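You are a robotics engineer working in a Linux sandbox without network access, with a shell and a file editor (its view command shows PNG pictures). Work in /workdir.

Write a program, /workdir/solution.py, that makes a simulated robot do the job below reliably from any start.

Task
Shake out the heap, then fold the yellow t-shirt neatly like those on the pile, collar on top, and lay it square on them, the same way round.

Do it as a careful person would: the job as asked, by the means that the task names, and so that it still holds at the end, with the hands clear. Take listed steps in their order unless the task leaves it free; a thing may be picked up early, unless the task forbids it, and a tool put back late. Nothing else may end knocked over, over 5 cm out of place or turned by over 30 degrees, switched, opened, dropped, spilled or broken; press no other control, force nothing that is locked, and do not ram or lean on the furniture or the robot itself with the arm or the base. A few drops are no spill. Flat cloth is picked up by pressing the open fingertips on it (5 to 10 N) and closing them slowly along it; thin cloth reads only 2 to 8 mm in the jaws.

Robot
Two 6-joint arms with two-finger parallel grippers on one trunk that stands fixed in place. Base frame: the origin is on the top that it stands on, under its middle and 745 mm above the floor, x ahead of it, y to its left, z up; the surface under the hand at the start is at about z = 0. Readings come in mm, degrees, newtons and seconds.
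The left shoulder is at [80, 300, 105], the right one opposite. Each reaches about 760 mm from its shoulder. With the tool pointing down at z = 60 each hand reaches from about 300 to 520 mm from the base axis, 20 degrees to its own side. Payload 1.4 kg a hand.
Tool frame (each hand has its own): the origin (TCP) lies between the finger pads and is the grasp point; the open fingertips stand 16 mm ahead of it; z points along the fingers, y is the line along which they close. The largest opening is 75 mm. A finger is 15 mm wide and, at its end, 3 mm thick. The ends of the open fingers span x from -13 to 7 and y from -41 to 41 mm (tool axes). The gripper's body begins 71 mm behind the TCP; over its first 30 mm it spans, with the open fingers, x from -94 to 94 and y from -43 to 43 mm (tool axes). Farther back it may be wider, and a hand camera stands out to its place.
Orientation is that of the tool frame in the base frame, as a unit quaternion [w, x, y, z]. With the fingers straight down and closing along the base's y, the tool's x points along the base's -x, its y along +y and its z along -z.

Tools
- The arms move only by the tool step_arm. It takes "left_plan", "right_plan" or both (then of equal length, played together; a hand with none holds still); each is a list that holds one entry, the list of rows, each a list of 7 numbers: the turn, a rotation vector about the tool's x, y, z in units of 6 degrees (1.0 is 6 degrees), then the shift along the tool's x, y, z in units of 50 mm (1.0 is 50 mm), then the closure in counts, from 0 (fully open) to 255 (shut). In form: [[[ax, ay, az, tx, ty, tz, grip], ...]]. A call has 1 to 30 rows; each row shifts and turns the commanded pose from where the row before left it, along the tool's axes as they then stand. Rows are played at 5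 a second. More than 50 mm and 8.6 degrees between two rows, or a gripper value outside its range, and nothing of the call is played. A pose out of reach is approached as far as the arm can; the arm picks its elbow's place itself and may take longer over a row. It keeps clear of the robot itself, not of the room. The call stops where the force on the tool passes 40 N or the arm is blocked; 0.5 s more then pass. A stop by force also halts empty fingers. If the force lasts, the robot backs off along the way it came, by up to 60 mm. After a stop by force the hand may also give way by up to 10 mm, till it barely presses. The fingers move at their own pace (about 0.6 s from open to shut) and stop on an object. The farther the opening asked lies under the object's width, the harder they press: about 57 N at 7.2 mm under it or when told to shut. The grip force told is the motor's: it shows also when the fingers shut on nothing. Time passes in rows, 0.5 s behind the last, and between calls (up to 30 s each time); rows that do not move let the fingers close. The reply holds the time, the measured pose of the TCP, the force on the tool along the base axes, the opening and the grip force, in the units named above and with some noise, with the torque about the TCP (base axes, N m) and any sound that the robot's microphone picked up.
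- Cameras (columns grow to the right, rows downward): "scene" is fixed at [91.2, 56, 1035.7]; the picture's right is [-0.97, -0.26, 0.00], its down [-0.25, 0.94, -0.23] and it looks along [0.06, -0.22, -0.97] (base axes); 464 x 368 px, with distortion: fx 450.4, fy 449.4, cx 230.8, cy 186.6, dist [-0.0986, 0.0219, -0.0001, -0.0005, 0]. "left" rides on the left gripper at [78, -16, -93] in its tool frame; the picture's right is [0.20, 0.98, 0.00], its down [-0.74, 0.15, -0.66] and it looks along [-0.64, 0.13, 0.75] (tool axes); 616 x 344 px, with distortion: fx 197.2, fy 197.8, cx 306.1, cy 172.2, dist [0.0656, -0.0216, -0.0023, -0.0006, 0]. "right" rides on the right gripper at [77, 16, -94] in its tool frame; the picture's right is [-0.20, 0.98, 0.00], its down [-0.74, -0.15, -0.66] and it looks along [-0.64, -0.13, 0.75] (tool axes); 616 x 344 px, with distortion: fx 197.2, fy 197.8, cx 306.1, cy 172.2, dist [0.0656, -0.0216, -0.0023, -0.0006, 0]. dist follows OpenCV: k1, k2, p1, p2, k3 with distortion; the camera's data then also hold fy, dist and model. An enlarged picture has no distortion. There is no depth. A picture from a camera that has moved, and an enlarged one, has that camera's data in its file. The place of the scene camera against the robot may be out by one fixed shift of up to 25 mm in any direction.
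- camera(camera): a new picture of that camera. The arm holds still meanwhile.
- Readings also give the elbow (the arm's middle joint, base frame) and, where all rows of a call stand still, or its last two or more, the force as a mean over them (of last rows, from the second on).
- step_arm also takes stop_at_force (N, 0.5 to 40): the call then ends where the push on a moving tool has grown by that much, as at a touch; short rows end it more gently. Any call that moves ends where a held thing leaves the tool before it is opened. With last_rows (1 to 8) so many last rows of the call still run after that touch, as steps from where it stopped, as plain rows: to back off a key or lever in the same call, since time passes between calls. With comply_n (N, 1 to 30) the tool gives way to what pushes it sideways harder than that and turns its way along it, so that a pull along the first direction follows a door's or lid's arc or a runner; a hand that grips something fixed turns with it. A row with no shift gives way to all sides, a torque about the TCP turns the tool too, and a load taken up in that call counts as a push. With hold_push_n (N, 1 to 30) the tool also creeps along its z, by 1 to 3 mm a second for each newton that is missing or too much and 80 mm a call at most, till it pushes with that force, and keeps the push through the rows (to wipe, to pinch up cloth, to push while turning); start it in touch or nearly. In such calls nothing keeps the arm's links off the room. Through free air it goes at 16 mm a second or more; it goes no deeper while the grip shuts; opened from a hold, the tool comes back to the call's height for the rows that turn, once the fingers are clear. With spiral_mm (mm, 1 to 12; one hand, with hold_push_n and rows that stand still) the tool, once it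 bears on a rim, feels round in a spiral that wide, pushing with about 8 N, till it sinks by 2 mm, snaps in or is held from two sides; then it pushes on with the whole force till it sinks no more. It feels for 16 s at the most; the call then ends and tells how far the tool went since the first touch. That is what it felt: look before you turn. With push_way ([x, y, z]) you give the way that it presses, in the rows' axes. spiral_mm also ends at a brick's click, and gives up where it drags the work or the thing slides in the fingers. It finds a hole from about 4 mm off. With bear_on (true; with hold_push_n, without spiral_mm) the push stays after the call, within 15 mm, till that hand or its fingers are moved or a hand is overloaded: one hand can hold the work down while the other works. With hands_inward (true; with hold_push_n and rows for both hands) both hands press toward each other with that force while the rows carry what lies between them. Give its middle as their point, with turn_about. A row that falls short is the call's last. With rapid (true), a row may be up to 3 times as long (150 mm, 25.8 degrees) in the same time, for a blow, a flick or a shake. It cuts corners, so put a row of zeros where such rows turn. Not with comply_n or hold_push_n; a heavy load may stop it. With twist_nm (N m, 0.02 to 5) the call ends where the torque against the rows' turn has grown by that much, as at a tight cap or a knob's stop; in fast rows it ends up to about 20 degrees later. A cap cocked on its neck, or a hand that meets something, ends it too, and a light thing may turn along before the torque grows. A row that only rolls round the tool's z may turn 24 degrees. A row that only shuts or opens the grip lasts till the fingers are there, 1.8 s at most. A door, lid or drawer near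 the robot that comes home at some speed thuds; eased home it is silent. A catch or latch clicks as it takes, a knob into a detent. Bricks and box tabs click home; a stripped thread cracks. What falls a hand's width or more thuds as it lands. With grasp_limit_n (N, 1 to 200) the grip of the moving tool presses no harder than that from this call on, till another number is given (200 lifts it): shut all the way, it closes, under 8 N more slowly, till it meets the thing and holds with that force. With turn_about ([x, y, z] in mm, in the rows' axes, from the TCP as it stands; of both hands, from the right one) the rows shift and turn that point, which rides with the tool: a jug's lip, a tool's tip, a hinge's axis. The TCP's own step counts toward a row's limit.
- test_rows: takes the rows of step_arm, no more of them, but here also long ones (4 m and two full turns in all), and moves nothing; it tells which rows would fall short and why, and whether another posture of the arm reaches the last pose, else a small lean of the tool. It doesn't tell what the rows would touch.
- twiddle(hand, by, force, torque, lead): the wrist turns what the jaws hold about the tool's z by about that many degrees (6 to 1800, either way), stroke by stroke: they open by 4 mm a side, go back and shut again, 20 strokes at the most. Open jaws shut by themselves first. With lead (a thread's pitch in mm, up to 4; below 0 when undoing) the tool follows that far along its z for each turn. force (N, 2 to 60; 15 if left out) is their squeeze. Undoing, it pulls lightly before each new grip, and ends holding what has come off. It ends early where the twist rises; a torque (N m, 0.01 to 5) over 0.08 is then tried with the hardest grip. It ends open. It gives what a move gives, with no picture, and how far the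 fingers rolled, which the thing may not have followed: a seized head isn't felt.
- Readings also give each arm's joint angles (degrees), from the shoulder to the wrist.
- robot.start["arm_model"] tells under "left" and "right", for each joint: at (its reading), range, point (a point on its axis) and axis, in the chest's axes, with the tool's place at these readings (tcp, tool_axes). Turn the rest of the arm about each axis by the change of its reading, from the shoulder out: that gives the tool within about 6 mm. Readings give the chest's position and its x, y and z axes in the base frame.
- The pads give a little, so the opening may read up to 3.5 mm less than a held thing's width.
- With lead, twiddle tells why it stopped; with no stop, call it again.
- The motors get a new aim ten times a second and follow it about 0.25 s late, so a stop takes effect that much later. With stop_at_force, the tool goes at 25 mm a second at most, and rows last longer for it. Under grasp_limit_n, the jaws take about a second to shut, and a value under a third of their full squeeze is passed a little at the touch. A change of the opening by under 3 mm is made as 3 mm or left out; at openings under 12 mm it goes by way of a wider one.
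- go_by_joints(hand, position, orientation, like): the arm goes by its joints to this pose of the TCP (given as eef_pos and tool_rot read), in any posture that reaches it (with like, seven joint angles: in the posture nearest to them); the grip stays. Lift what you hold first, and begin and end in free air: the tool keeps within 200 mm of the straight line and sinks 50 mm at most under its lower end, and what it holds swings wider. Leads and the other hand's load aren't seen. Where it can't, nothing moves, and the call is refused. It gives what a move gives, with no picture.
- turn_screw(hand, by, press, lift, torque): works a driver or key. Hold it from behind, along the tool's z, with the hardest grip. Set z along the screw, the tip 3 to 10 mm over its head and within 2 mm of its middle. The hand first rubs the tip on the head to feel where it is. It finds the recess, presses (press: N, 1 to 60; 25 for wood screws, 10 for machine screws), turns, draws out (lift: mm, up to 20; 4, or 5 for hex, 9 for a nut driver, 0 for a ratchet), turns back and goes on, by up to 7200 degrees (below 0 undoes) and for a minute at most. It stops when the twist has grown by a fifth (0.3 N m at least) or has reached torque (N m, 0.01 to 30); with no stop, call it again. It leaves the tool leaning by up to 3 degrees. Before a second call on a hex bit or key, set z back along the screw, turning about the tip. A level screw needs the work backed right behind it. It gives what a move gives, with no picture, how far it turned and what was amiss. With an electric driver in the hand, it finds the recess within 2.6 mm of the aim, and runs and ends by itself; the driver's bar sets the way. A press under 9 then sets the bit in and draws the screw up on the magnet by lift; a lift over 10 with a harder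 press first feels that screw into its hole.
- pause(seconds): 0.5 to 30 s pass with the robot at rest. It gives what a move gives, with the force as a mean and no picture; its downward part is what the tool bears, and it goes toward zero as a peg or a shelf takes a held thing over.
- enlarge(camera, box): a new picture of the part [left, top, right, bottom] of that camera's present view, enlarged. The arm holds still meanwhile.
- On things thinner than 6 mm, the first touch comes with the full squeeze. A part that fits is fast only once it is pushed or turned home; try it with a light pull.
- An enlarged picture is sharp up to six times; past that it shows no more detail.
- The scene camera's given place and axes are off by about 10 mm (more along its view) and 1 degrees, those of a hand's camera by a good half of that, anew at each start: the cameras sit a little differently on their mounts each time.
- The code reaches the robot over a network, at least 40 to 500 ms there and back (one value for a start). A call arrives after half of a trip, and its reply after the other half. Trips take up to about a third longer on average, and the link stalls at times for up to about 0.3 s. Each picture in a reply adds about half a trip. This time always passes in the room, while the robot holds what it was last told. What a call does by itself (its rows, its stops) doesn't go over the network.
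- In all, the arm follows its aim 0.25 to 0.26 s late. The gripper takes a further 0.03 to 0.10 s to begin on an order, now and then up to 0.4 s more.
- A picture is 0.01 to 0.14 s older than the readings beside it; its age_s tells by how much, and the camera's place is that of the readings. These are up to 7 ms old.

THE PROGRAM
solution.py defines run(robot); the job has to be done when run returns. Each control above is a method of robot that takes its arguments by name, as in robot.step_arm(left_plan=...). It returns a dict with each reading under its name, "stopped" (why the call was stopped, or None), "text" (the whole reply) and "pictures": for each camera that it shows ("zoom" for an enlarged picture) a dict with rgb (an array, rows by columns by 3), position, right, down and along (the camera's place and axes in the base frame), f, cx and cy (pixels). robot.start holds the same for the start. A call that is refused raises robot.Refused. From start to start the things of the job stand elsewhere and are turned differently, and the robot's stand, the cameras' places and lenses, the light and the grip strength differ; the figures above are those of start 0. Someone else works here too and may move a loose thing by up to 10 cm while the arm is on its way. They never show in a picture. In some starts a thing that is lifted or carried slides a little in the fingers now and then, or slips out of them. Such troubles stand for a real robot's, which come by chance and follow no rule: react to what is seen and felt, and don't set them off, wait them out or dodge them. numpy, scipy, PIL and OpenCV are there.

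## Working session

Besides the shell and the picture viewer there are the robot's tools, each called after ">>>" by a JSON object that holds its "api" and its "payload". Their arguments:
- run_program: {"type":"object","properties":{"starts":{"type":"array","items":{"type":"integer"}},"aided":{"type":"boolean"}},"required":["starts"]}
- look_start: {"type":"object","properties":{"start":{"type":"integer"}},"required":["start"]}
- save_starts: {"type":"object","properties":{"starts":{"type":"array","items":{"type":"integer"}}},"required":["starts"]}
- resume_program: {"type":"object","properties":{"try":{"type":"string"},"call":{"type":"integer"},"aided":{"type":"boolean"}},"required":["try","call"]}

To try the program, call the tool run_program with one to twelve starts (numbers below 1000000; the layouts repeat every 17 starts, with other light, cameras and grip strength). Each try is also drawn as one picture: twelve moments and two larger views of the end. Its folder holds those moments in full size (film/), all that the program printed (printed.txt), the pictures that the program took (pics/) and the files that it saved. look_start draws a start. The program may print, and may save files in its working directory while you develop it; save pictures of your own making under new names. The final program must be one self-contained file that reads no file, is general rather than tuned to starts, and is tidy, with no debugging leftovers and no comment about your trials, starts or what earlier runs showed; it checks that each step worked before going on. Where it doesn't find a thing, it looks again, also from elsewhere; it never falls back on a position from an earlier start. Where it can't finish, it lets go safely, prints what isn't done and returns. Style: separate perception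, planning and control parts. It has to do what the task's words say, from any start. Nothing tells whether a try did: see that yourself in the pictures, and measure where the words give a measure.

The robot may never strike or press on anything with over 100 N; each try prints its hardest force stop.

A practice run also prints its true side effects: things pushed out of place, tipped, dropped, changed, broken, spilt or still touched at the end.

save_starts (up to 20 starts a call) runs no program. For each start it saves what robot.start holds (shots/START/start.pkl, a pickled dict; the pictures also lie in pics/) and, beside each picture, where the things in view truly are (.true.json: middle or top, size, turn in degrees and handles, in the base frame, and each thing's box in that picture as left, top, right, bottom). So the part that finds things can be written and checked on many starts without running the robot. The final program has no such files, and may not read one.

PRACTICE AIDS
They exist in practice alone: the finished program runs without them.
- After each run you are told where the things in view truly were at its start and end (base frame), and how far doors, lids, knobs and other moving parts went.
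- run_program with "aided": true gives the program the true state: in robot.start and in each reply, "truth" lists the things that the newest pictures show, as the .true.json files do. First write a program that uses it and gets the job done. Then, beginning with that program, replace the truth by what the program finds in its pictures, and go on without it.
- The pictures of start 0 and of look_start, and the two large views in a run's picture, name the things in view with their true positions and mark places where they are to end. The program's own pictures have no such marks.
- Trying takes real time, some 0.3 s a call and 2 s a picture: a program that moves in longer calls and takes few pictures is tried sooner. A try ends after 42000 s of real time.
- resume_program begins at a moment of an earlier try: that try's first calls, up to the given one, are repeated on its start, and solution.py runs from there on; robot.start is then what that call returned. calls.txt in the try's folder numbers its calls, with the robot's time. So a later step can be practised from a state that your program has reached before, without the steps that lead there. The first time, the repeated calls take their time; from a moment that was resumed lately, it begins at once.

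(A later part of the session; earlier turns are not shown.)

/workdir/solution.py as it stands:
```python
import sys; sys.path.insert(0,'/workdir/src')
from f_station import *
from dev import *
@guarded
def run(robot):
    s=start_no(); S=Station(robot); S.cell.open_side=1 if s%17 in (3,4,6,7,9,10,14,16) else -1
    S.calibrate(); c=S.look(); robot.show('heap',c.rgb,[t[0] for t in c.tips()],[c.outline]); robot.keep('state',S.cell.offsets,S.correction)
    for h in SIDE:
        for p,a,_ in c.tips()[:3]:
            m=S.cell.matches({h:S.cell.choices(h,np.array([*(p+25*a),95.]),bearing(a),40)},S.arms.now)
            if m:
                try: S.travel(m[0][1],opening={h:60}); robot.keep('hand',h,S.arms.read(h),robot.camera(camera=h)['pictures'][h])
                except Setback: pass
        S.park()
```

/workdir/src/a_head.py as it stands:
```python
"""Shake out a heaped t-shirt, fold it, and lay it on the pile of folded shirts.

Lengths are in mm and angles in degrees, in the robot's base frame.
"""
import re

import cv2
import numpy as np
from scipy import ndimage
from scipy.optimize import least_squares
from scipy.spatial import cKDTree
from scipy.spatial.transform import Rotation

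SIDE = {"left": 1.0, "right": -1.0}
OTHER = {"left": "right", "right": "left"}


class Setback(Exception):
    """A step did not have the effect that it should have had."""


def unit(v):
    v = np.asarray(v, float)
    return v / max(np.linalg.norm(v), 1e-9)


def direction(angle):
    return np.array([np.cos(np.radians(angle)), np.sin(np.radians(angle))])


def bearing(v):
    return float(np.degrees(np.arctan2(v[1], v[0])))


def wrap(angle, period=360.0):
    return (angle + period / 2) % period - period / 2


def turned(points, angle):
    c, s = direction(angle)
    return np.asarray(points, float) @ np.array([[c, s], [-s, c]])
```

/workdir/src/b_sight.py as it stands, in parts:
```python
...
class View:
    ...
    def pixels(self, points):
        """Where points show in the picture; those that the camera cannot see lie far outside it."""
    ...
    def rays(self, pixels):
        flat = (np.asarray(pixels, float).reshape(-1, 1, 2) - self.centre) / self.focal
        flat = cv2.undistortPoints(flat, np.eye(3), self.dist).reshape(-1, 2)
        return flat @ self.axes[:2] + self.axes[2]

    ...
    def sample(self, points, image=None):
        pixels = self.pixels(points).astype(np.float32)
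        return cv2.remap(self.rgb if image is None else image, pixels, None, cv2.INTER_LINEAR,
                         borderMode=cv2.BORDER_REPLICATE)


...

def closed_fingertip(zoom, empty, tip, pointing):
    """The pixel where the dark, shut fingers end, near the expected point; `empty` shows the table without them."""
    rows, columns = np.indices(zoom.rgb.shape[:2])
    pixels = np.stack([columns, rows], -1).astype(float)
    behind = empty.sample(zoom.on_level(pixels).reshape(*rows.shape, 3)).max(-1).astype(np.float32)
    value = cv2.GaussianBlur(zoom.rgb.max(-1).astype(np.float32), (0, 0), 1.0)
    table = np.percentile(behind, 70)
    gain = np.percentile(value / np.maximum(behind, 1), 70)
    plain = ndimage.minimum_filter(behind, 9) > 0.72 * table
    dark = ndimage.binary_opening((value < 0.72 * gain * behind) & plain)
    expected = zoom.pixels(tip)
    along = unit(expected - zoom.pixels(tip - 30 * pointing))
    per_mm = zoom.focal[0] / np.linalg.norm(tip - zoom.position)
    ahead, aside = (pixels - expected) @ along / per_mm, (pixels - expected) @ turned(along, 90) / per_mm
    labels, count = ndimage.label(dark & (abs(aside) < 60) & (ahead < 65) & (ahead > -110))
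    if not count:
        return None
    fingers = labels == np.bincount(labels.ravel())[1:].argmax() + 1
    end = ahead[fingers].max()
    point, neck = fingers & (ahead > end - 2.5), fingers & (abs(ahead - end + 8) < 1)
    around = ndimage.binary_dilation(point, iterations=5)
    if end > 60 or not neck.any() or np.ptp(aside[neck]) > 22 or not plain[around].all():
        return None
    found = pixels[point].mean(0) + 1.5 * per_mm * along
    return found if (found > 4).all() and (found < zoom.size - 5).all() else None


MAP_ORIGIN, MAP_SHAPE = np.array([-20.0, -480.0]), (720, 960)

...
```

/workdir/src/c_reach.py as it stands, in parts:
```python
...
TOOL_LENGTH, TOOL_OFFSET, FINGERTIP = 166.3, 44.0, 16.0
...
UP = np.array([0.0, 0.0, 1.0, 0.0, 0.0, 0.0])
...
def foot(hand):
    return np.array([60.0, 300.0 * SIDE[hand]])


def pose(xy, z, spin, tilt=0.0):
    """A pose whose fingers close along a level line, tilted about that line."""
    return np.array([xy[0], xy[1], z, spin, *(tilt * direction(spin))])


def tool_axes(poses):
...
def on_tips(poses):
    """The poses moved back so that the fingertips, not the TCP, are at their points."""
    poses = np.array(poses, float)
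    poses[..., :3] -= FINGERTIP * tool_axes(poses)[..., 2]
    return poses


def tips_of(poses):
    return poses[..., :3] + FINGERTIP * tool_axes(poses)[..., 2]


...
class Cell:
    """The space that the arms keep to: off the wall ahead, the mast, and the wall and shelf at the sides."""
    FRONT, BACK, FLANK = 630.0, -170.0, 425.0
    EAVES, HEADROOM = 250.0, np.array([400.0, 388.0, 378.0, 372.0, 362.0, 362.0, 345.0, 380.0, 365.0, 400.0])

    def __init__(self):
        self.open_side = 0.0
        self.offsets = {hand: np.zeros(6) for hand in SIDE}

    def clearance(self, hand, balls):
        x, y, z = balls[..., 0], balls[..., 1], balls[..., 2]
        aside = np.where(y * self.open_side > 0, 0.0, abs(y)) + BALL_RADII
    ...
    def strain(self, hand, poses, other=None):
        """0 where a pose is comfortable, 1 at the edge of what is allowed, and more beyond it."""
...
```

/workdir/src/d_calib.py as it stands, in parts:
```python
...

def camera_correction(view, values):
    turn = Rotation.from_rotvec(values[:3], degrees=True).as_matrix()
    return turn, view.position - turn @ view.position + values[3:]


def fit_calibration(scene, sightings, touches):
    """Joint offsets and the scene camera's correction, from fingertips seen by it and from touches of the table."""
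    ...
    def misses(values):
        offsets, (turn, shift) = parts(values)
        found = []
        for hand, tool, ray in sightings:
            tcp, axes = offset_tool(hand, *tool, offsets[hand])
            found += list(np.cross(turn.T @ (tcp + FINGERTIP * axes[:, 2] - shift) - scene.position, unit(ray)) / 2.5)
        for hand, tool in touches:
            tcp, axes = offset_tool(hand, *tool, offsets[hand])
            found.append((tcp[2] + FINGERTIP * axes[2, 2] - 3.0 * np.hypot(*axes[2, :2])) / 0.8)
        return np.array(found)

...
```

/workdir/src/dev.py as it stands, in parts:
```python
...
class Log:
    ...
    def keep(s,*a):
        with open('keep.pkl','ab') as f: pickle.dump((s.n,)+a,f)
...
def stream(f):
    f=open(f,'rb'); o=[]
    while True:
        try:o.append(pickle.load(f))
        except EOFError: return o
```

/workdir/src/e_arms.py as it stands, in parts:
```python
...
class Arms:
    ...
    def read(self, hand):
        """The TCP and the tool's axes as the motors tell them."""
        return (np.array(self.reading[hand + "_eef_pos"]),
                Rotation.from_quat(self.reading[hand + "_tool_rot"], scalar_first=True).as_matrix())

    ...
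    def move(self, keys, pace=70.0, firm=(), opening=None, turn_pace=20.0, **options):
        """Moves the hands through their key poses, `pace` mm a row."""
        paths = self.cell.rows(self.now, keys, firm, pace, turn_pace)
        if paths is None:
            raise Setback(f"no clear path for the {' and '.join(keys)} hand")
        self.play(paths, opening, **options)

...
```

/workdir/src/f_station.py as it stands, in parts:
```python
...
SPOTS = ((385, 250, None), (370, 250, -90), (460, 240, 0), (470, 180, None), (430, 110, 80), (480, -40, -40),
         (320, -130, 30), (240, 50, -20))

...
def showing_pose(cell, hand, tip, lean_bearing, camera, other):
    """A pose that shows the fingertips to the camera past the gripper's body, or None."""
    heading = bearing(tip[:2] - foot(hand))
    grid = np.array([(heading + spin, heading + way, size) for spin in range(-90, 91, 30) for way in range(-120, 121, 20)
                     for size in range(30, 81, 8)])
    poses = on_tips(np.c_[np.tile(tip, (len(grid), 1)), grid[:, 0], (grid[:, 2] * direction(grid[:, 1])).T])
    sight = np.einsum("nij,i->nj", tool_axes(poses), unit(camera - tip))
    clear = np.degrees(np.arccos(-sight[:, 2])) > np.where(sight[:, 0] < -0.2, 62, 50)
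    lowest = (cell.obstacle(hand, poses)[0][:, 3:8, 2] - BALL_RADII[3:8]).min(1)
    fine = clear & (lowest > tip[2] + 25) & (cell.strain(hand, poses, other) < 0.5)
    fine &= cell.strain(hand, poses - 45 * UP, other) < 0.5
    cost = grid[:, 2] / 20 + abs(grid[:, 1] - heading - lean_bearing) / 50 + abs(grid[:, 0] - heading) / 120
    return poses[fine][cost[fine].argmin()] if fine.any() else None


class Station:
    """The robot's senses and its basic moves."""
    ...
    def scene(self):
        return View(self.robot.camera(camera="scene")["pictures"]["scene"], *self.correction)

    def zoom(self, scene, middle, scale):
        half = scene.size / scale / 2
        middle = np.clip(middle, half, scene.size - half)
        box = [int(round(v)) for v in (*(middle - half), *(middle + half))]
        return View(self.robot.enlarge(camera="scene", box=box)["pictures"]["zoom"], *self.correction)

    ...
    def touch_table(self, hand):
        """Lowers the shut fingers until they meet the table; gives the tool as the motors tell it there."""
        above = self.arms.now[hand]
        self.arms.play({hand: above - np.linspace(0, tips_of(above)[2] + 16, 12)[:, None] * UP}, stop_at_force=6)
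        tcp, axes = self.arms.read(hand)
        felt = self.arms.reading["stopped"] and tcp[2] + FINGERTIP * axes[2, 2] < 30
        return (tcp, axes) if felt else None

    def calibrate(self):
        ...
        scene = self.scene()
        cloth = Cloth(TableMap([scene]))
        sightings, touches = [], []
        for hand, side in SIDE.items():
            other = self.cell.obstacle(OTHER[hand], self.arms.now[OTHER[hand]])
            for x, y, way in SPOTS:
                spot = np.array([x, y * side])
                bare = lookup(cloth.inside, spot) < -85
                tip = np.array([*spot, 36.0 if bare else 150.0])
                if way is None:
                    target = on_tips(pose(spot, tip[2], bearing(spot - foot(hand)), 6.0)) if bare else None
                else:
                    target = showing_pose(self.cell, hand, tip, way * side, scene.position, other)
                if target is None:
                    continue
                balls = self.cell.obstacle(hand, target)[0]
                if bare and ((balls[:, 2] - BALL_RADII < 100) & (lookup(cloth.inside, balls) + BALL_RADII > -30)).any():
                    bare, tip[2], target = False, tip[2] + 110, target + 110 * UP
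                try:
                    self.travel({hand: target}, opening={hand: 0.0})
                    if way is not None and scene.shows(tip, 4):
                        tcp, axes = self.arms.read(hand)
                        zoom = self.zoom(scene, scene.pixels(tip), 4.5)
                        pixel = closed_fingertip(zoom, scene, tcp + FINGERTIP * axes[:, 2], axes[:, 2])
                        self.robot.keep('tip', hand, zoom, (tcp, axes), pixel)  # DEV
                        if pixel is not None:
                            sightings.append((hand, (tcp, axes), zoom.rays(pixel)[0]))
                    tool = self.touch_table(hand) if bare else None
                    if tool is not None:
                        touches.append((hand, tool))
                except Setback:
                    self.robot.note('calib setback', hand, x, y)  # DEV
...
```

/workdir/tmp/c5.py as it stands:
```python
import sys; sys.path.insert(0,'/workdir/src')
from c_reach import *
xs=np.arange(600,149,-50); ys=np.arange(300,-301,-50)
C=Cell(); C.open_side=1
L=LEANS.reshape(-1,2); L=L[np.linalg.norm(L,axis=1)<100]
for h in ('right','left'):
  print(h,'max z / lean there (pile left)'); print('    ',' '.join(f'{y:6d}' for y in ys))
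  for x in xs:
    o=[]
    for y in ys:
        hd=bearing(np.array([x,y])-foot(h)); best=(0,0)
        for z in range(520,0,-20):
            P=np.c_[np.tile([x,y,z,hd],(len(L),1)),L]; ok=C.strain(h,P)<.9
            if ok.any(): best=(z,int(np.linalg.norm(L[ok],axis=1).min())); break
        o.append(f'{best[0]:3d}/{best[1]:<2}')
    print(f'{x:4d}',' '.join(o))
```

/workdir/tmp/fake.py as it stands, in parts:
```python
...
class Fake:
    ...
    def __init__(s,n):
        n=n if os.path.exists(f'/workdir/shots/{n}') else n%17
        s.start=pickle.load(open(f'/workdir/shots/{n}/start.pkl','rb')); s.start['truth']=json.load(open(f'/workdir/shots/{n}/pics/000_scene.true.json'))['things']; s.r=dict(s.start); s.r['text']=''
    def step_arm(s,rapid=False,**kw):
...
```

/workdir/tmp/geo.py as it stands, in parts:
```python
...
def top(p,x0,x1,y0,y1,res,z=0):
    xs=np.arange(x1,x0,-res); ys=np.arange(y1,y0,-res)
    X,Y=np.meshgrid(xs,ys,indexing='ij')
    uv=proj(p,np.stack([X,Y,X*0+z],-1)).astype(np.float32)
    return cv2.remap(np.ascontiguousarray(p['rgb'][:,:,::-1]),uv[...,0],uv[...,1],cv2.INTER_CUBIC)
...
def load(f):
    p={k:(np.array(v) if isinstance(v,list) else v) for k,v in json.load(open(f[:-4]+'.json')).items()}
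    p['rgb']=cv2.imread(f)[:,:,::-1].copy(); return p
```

View /workdir/tmp/a.png

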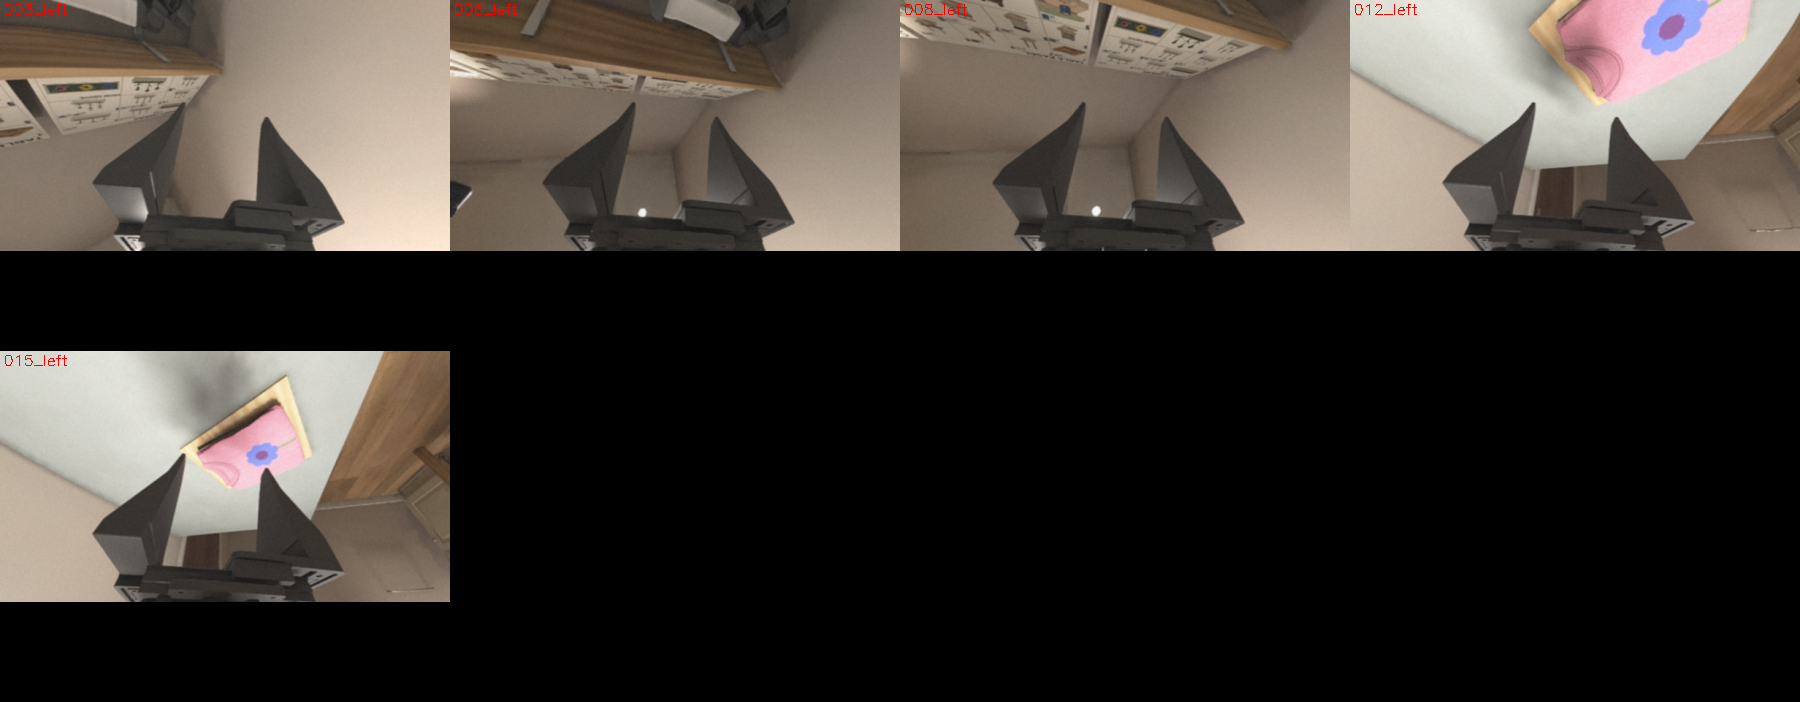

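```bash
cd /workdir/tmp; sed -i "s/C=Cell(); C.open_side=1/C=Cell(); C.open_side=1; C.EAVES=185/; s/for h in ('right','left')/for h in ('right',)/; s/<100\]/<112]/" c5.py; python c5.py
cat > c8.py <<'E'
from c1 import *
ims=[]
for n in range(17):
    g=1 if n in (3,4,6,7,9,10,14,16) else -1; h='right' if g>0 else 'left'
    s=pickle.load(open(f'/workdir/shots/{n}/start.pkl','rb')); im=top(s['pictures'][h],250,850,-800 if g>0 else 200,-200 if g>0 else 800,2.5)
    if g<0: im=im[:,::-1].copy()
    for y in (400,500,600,700): cv2.line(im,(int((y-200)/2.5),200),(int((y-200)/2.5),240),(0,0,255),1)
    cv2.putText(im,str(n),(5,20),0,.6,(0,0,255),2); ims.append(im)
ims.append(ims[0]*0); cv2.imwrite('a.png',np.vstack([np.hstack(ims[i:i+6]) for i in (0,6,12)]))
E
python c8.py
```

```text
right max z / lean there (pile left)
        300    250    200    150    100     50      0    -50   -100   -150   -200   -250   -300
 600   0/0  160/101 320/106 400/110 440/108 480/110 500/110 480/108 480/106 480/107 360/101 340/102 340/110
 550   0/0  320/106 400/110 440/106 500/111 480/108 480/108 480/106 500/107 500/111 360/101 340/102 340/104
 500 300/106 400/111 440/106 480/108 480/106 500/108 520/109 520/110 520/104 520/102 360/101 340/102 340/106
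 450 380/111 440/110 480/106 500/107 520/110 520/108 520/104 420/110 380/107 380/103 360/108 320/101 340/110
 400 420/110 480/110 500/106 520/107 520/108 520/102 520/100 380/110 340/99 340/102 340/107 320/107 340/111
 350 440/107 500/110 520/106 520/104 520/102 520/102 380/80 360/108 360/108 360/102 340/111 320/107 320/108
 300 480/110 520/110 520/106 520/102 520/97 460/108 360/108 360/109 380/108 360/103 340/111 340/110 320/110
 250 480/106 520/108 520/102 520/99 520/103 360/104 360/110 380/110 360/102 340/110 320/103 320/103 320/102
 200 500/108 520/104 520/110 420/106 380/108 360/110 340/110 380/108 320/108 280/100 140/32  80/24  80/26
 150 520/110 520/108 520/106 520/110 360/106 380/109 320/104 340/110 300/102 140/36  80/26  60/48  40/55
```

View /workdir/tmp/a.png

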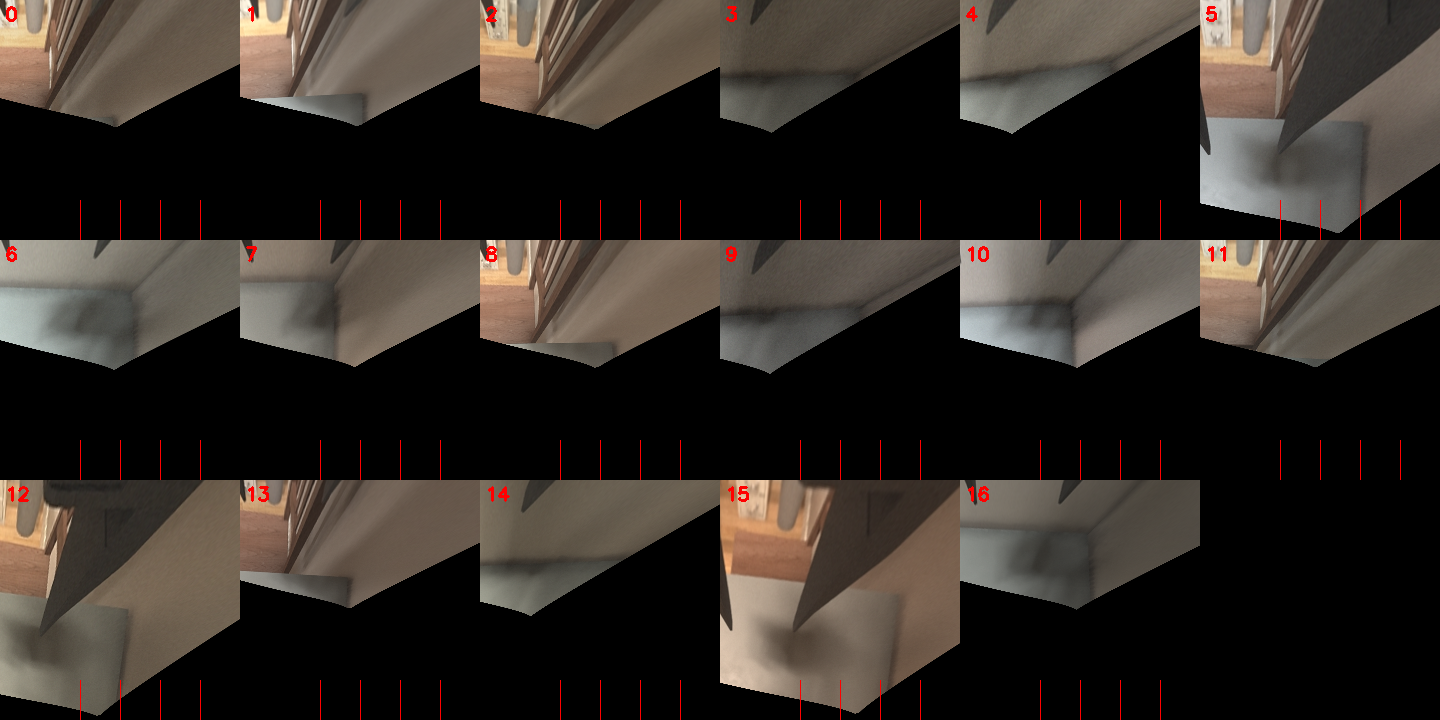

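```bash
cd /workdir; sed -i 's/EAVES, HEADROOM = 250.0/EAVES, HEADROOM = 188.0/' src/c_reach.py
cat > tmp/c9.py <<'E'
import sys; sys.path.insert(0,'/workdir/src')
from c_reach import *
xs=np.arange(500,99,-50); ys=np.arange(200,-351,-50)
C=Cell(); C.open_side=1
print('shelf arm: least radial tilt at z=14 / at z=90')
print('    ',' '.join(f'{y:7d}' for y in ys))
for x in xs:
    o=[]
    for y in ys:
        hd=bearing(np.array([x,y])-foot('right')); s=[]
        for z in (14,90):
            t=[t for t in range(-40,80,5) if C.strain('right',pose([x,y],z,hd,t))<.85]; s.append(min(t,key=abs) if t else '--')
        o.append(f'{s[0]:>3}/{s[1]:<3}')
    print(f'{x:4d}',' '.join(o))
E
python tmp/c9.py
cat > tmp/c10.py <<'E'
import sys,glob; sys.path.insert(0,'/workdir/src')
from f_station import *
from dev import stream
ims=[]
for d in sorted(glob.glob(f'/workdir/runs/010_*')):
    for e in [e for e in stream(d+'/keep.pkl') if e[1]=='tip'][1:5]:
            _,_,h,z,(t,a),px=e; u=np.clip(z.pixels(t+16*a[:,2]),[110,100],z.size-[110,100]).astype(int)
            ims.append(z.rgb[u[1]-100:u[1]+100,u[0]-110:u[0]+110,::-1])
cv2.imwrite('/workdir/tmp/a.png',np.vstack([np.hstack(ims[i:i+8]) for i in (0,8,16)]))
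E
python tmp/c10.py
```

```text
shelf arm: least radial tilt at z=14 / at z=90
         200     150     100      50       0     -50    -100    -150    -200    -250    -300    -350
 500  50/55   40/45   35/40   25/30   20/25   15/20   10/15   10/10   10/10   10/10   10/10   10/10 
 450  40/50   35/40   25/30   15/25   10/15    0/10    0/5     0/5     0/0     0/0     0/0     0/0  
 400  35/40   25/30   15/25   10/15    0/10    0/5     0/0     0/0     0/0     0/0     0/0     0/0  
 350  30/35   20/25   10/15    0/10    0/5     0/0     0/0     0/-5    0/-10   0/-10   0/-10   0/-10
 300  25/30   15/20    5/10    0/5     0/0     0/0     0/-5    0/-15   0/-15   0/30    0/30    0/30 
 250  20/25   10/15    0/5     0/0     0/0     0/-5    0/-15   0/30    0/25    0/20    0/20    0/20 
 200  15/25    5/10    0/5     0/0     0/0     0/-10   0/30    0/--   -5/--  -15/--  -20/--   --/-- 
 150  --/20   50/10    0/0     0/0     0/0     0/-10   0/--    0/--   --/--   --/--   --/--   --/-- 
 100  --/55   --/10   10/0    --/0    --/0    --/-15  --/--   --/--   --/--   --/--   --/--   --/-- 
```

View /workdir/tmp/a.png

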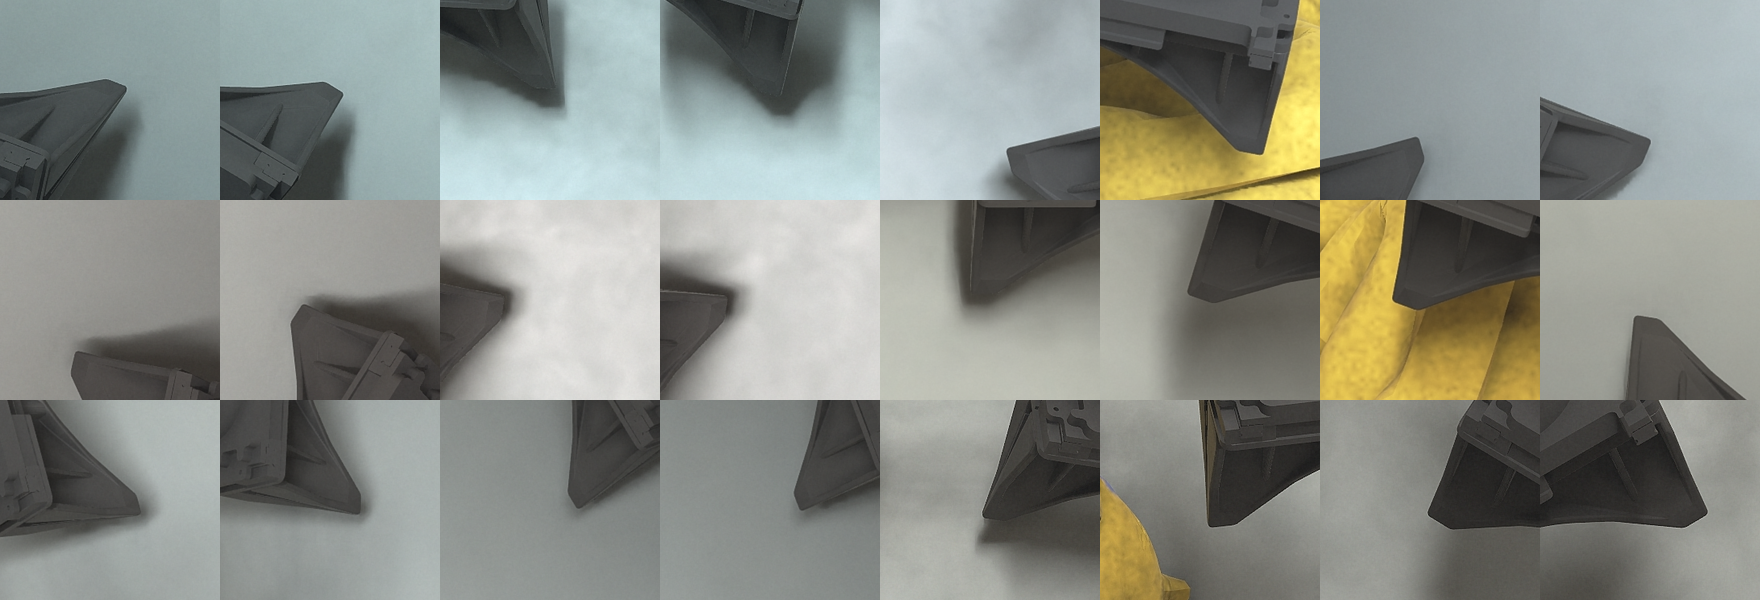

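```bash
cd /workdir; cat > tmp/c10.py <<'E'
import sys,glob; sys.path.insert(0,'/workdir/src')
from f_station import *
from dev import stream
ims=[];L=[]
for d in sorted(glob.glob(f'/workdir/runs/010_*')):
    for e in [e for e in stream(d+'/keep.pkl') if e[1]=='tip']:
            _,_,h,z,(t,a),px=e; s=unit(z.position-t)@a; L.append((abs(s[0])+abs(s[2])*.5,s,z,t,a))
L.sort(key=lambda e:e[0])
for _,s,z,t,a in L[:8]:
    X,Z=np.meshgrid(np.arange(-70,40,.25),np.arange(-55,55,.25)); im=z.sample(t+X[...,None]*a[:,0]+Z[...,None]*a[:,2])[:,:,::-1].copy(); im=cv2.convertScaleAbs(im,alpha=1.5)
    im[20::40,::40]=(0,0,255); im[21::40,::40]=(0,0,255);im[20::40,1::40]=(0,0,255); im[21::40,1::40]=(0,0,255)
    cv2.putText(im,str(s.round(2)),(5,430),0,.5,(0,0,255)); ims.append(im)
cv2.imwrite('/workdir/tmp/a.png',np.vstack([np.hstack(ims[i:i+4]) for i in (0,4)]))
E
python tmp/c10.py
```

```text
(no output)
```

View /workdir/tmp/a.png

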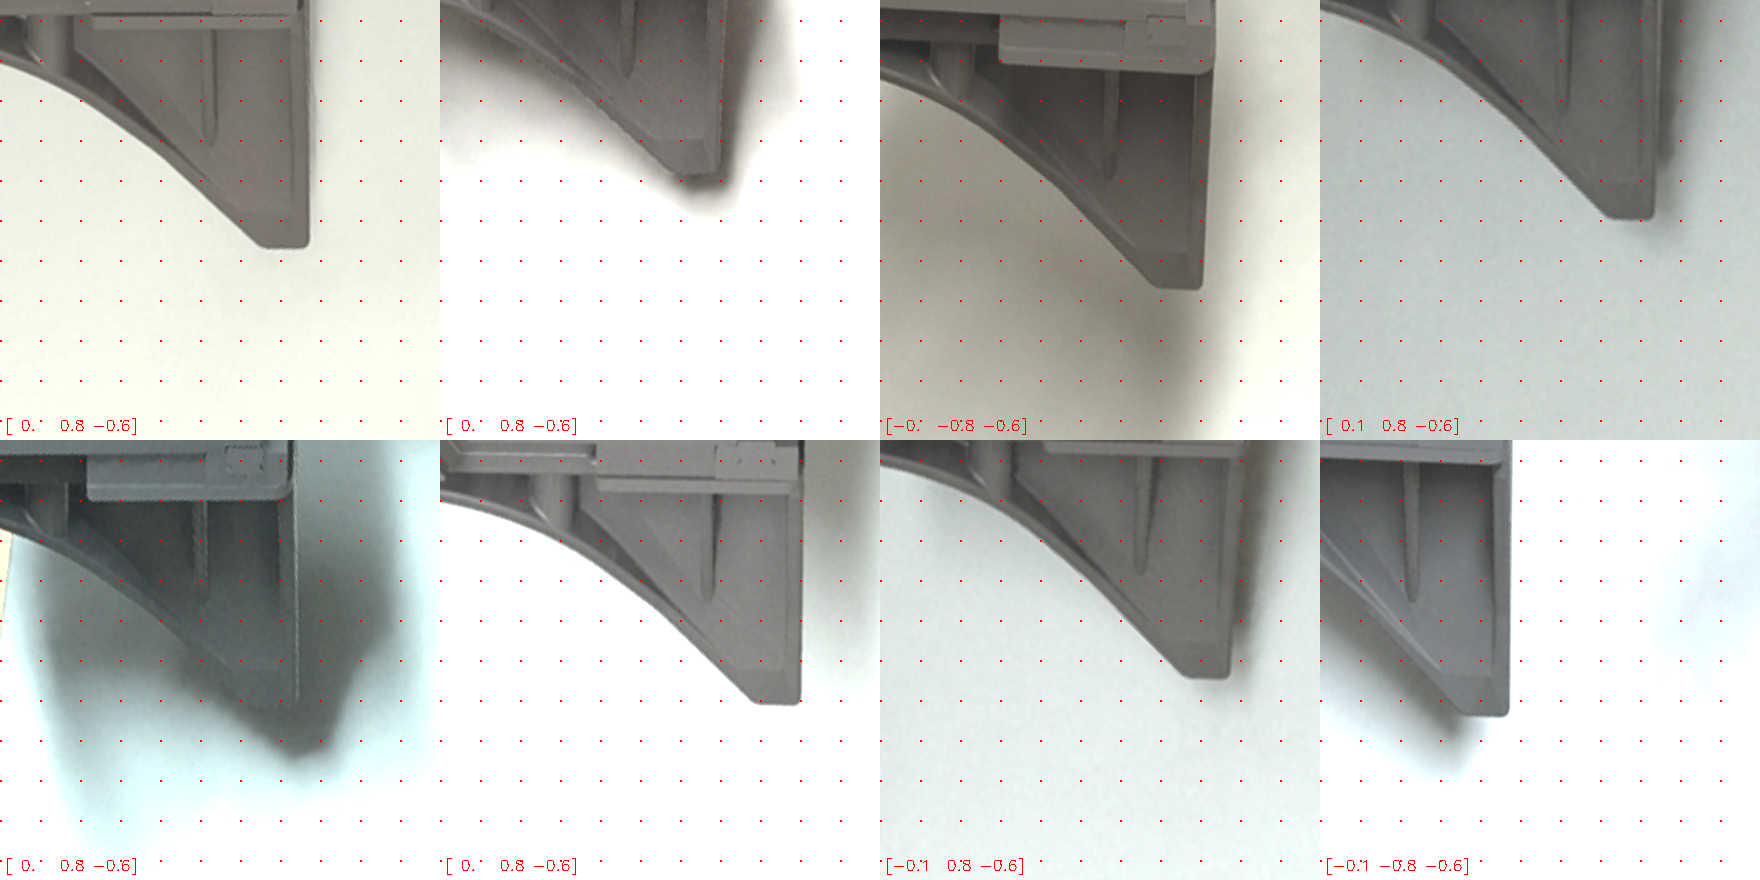

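```bash
cd /workdir; python - <<'E'
s=open('/workdir/src/b_sight.py').read()
a=s.index('def closed_fingertip('); b=s.index('MAP_ORIGIN, MAP_SHAPE')
s=s[:a]+s[b:]
open('/workdir/src/b_sight.py','w').write(s)
s=open('/workdir/src/d_calib.py').read()
s=s.replace('''

def camera_correction(''','''
SHUT_FINGERS = np.array([(x, side * y, z) for side in (-1, 1) for x, y, z in
                         ((7, 2.0, 16), (-5, 2.0, 16), (7, 10.0, -14), (-35, 3.0, -14))])


def find_fingertips(zoom, tcp, axes):
    """The pixel where the shut fingers end, found by their sharp outline near the expected place, or None."""
    expected = zoom.pixels(tcp + FINGERTIP * axes[:, 2])
    corners = zoom.pixels(tcp + SHUT_FINGERS @ axes.T) - expected
    hull = cv2.convexHull(corners.astype(np.float32), returnPoints=False).ravel()
    light = np.log(zoom.rgb.max(-1).astype(np.float32) + 10)
    slope = np.stack(np.gradient(cv2.GaussianBlur(light, (0, 0), 1.3) - cv2.GaussianBlur(light, (0, 0), 4.0))[::-1], -1)
    edges = []
    for i, j in zip(hull, np.roll(hull, -1)):
        length = np.linalg.norm(corners[j] - corners[i])
        if SHUT_FINGERS[[i, j], 2].max() > 0 and length > 8:
            outward = turned(unit(corners[j] - corners[i]), 90)
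            outward *= np.sign(outward @ (corners[i] - corners.mean(0)))
            rise = np.tanh(slope @ outward / 0.04)
            edges.append(np.mean([ndimage.shift(rise, -np.round(point[::-1]), order=0)
                                  for point in np.linspace(corners[i], corners[j], 12)[1:-1]], 0))
    score = np.mean(edges, 0) + np.min(edges, 0)
    distance = np.linalg.norm(np.stack(np.indices(score.shape)[::-1], -1) - expected, axis=-1)
    score[distance > 75 * zoom.focal[0] / np.linalg.norm(tcp - zoom.position)] = 0
    return np.array(np.unravel_index(score.argmax(), score.shape)[::-1], float) if score.max() > 0.9 else None


def camera_correction(''',1).replace("3.0 * np.hypot(*axes[2, :2])) / 0.8","np.hypot(5.5 * axes[2, 0], 2.5 * axes[2, 1])) / 0.8")
open('/workdir/src/d_calib.py','w').write(s)
s=open('/workdir/src/c_reach.py').read()
s=s.replace('''    poses[..., :3] -= FINGERTIP * tool_axes(poses)[..., 2]
''','''    axes = tool_axes(poses)
    poses[..., :3] -= FINGERTIP * axes[..., 2]
    poses[..., 2] += 5.5 * abs(axes[..., 2, 0])
''')
open('/workdir/src/c_reach.py','w').write(s)
s=open('/workdir/src/f_station.py').read()
s=s.replace("closed_fingertip(zoom, scene, tcp + FINGERTIP * axes[:, 2], axes[:, 2])","find_fingertips(zoom, tcp, axes)")
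s=s.replace("36.0 if bare else 150.0","(36.0 if way is None else 70.0) if bare else 150.0").replace("tip[2] + 110, target + 110 * UP","150.0, target + (150.0 - tip[2]) * UP").replace("poses - 45 * UP","poses - 65 * UP")
s=s.replace('''        above = self.arms.now[hand]
''','''        above = self.arms.now[hand] - (tips_of(self.arms.now[hand])[2] - 34) * UP
        if self.arms.now[hand][2] > above[2] + 10:
            self.arms.move({hand: [above]}, pace=20.0, firm=[0])
''')
open('/workdir/src/f_station.py','w').write(s)
E
cat > tmp/c6.py <<'E'
import sys,glob; sys.path.insert(0,'/workdir/src')
from f_station import *
from dev import stream
rows=[]
for d in sorted(glob.glob(f'/workdir/runs/{sys.argv[1]}_*')):
    ims=[]; K=stream(d+'/keep.pkl'); S=[]
    for e in K:
        if e[1]=='tip':
            _,_,h,z,(t,a),px=e; px=find_fingertips(z,t,a); im=z.rgb[:,:,::-1].copy(); u=np.clip(z.pixels(t+16*a[:,2]),[110,100],z.size-[110,100]).astype(int)
            if px is not None: cv2.circle(im,tuple(int(v) for v in px),4,(0,0,255),-1); S.append((h,(t,a),z.rays(px)[0]))
            ims.append(cv2.resize(im[u[1]-100:u[1]+100,u[0]-110:u[0]+110],(165,150),interpolation=cv2.INTER_AREA))
        if e[1]=='calib': sc,T=e[2],e[4]
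    off,(R,sh),m=fit_calibration(sc,S,T); print(d[-8:],len(S),np.degrees(off['left']),np.degrees(off['right']),Rotation.from_matrix(R).as_rotvec(degrees=True),R@sc.position+sh-sc.position,np.linalg.norm(m[:3*len(S)].reshape(-1,3),axis=1)*2.5,m[3*len(S):]*.8)
    rows.append(np.hstack(ims+[ims[0]*0]*(8-len(ims))))
cv2.imwrite('/workdir/tmp/a.png',np.vstack(rows))
E
python tmp/c6.py 010
```

```text
0_start0 5 [ 0.2  0.2 -0.3  0.2  0.1  0.4] [ 0.1  0.3 -0.5  0.2 -0.2 -0.6] [ 0.1  0.  -0. ] [-3.3  7.   4.1] [1.9 0.2 2.  0.5 1.2] [-0.3  0.3 -0.3  0.1  0.2 -0.3  0.2 -0.1  0.2]
_start10 3 [ 2.9  0.6 -0.3  2.4 -3.  -2.2] [-0.2  0.1 -0.1 -0.4 -0.2 -1.2] [0.4 0.5 0.5] [-13.3  -2.4  -4.6] [1.5 1.  1.3] [-0.  -0.4  0.2  0.1 -0.4  0.1  0.1  0.3 -0.1]
_start13 1 [-0.9  0.7 -0.6  2.   2.2  0.1] [ 1.3  0.3 -0.6 -0.3 -2.9 -1.1] [0.4 0.5 0.2] [-9.9  7.2 -0.5] [0.2] [ 0.2 -0.4 -0.3 -0.2  0.9 -0.4  0.4 -0.2  0.3]
_start20 3 [-0.7 -0.3  0.3 -1.7  0.9  1.5] [-0.7  0.5 -0.9 -0.4 -0.3 -0.6] [ 0.2  0.1 -0.9] [ 10.    1.2 -14.3] [1.1 1.3 1.2] [-0.4  0.4 -0.2  0.2  0.1 -0.2  0.  -0.2  0.3]
_start31 6 [ 0.1  0.2 -0.4 -0.7  0.2  0.6] [ 0.3 -0.1 -0.1 -0.8  0.5 -0.5] [ 0.3 -0.1  0.2] [7.1 7.9 1.7] [1.3 0.6 0.5 0.2 0.8 1. ] [-0.1  0.2 -0.1  0.   0.  -0.3  0.4 -0.6  0.2  0.2]
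0_start7 5 [-0.3  0.8 -0.3  0.4  1.9  0.6] [-0.1  0.5 -0.7  0.5  0.2  0. ] [ 0.   0.6 -0.5] [-2.1  5.6  5. ] [ 2.1  1.4  0.7  1.  48.7] [ 0.1 -0.2 -0.   0.1]
```

View /workdir/tmp/a.png

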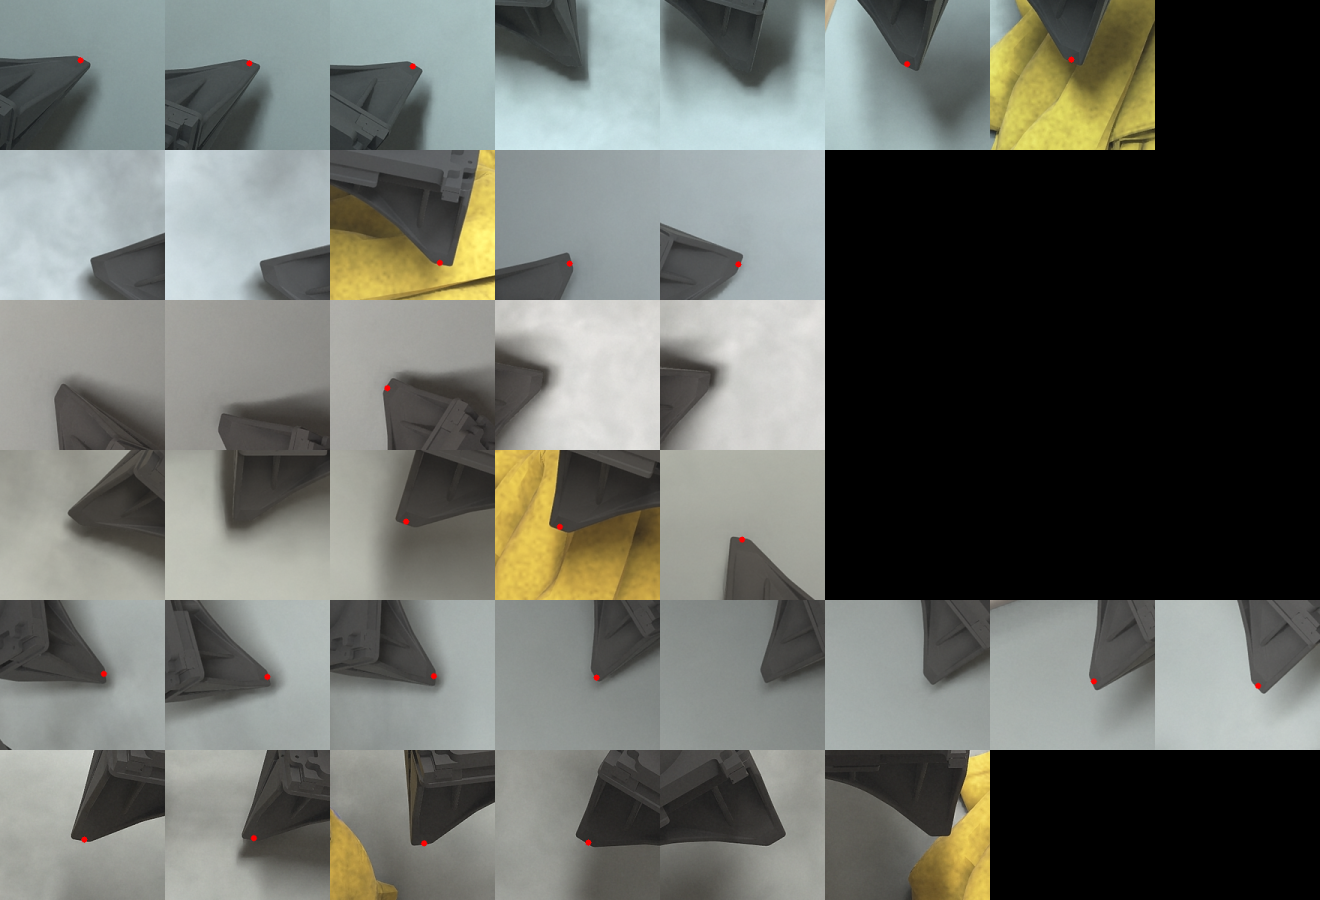

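```bash
cd /workdir; python - <<'E'
s=open('/workdir/src/d_calib.py').read()
a=s.index('    edges = []'); b=s.index('    score = np.mean(edges, 0)')
s=s[:a]+'''    edges = []
    for ends in zip(hull, np.roll(hull, -1)):
        front, rear = sorted(ends, key=lambda k: -SHUT_FINGERS[k, 2])
        edge = corners[rear] - corners[front]
        if SHUT_FINGERS[front, 2] > 0 and np.linalg.norm(edge) > 8:
            outward = turned(unit(edge), 90)
            outward *= np.sign(outward @ (corners[front] - corners.mean(0)))
            rise = np.pad(np.tanh(slope @ outward / 0.04), 250)
            lines = [250 + np.linspace(corners[front], corners[front] + turned(edge, swing), 12)[1:-1]
                     for swing in range(-9, 10, 3)]
            edges.append(np.max([np.mean([rise[v:v + zoom.size[1], u:u + zoom.size[0]] for u, v in line.round().astype(int)], 0)
                                 for line in lines], 0))
'''+s[b:]
s=s.replace("score.max() > 0.9","score.max() > 1.05")
open('/workdir/src/d_calib.py','w').write(s)
s=open('/workdir/src/f_station.py').read()
s=s.replace("(320, -130, 30), (240, 50, -20))","(320, -130, 30), (270, 30, -20), (380, 20, -90))")
open('/workdir/src/f_station.py','w').write(s)
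E
time python tmp/c6.py 010; python tmp/fake.py 10 0 7 20 13 31 5 12 | cut -c1-200; for s in 10 0 7 20 13 31 5 12; do echo $s $(grep -c enlarge tmp/f_start$s/log.txt) $(grep -c stop_at tmp/f_start$s/log.txt); done
```

```text
0_start0 6 [ 0.1  0.3 -0.4  0.2  0.2  0.3] [-0.   0.2 -0.2  0.1 -0.2 -0.5] [-0.5 -0.1  0. ] [-5.9 16.3  9.9] [1.2 0.6 0.6 5.4 2.  2.6] [-0.2  0.2 -0.3  0.1  0.2 -0.5  0.2 -0.   0.2]
_start10 3 [ 2.9  0.6 -0.3  2.4 -3.  -2.2] [-0.3  0.1 -0.1 -0.4 -0.2 -1.1] [0.4 0.5 0.6] [-13.4  -2.8  -4.8] [1.5 1.  1.2] [-0.  -0.4  0.2  0.1 -0.4  0.1  0.1  0.3 -0.1]
_start13 4 [-0.5  0.8 -0.8  2.   2.1  0.3] [ 1.3  0.2 -0.3  0.3 -3.4 -0.8] [0.3 0.3 1.1] [-7.1  9.3 -3.6] [1.2 0.5 0.9 0.8] [ 0.3 -0.5 -0.2 -0.3  0.9 -0.5  0.5 -0.3  0.3]
_start20 3 [-0.7 -0.3  0.3 -1.7  0.9  1.4] [-0.7  0.5 -0.9 -0.4 -0.3 -0.6] [ 0.2  0.1 -0.9] [  9.5   1.2 -13. ] [1.1 1.2 1.1] [-0.4  0.3 -0.2  0.2  0.1 -0.2  0.  -0.2  0.3]
_start31 8 [ 0.1  0.2 -0.4 -0.7  0.3  0.5] [ 0.2 -0.1 -0.1 -0.8  0.6 -0.7] [ 0.4 -0.   0.3] [9.  6.2 1.8] [1.8 0.8 0.9 1.3 0.8 1.  0.5 1.5] [-0.1  0.2 -0.1  0.  -0.  -0.3  0.4 -0.6  0.2  0.3]
0_start7 6 [-0.5  0.6  0.   2.4  2.5 -1.3] [-0.1  0.5 -0.7  0.5  0.2  0. ] [ 0.1  0.5 -0.2] [-8.4  4.9  0.9] [2.  1.3 0.7 1.2 2.9 3.4] [ 0.1 -0.2 -0.   0.1]
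10 sim 75.0 cpu 4.0 []
0 sim 88.0 cpu 4.7 []
7 sim 63.6 cpu 4.7 []
20 sim 70.6 cpu 2.2 []
13 sim 86.4 cpu 4.2 []
31 sim 86.2 cpu 4.0 []
5 sim 93.0 cpu 3.8 []
12 sim 94.4 cpu 4.3 []
10 8 9
0 11 11
7 8 6
20 6 9
13 8 11
31 12 11
5 9 10
12 13 12
real	0m8.131s
user	0m8.049s
sys	0m0.276s
```

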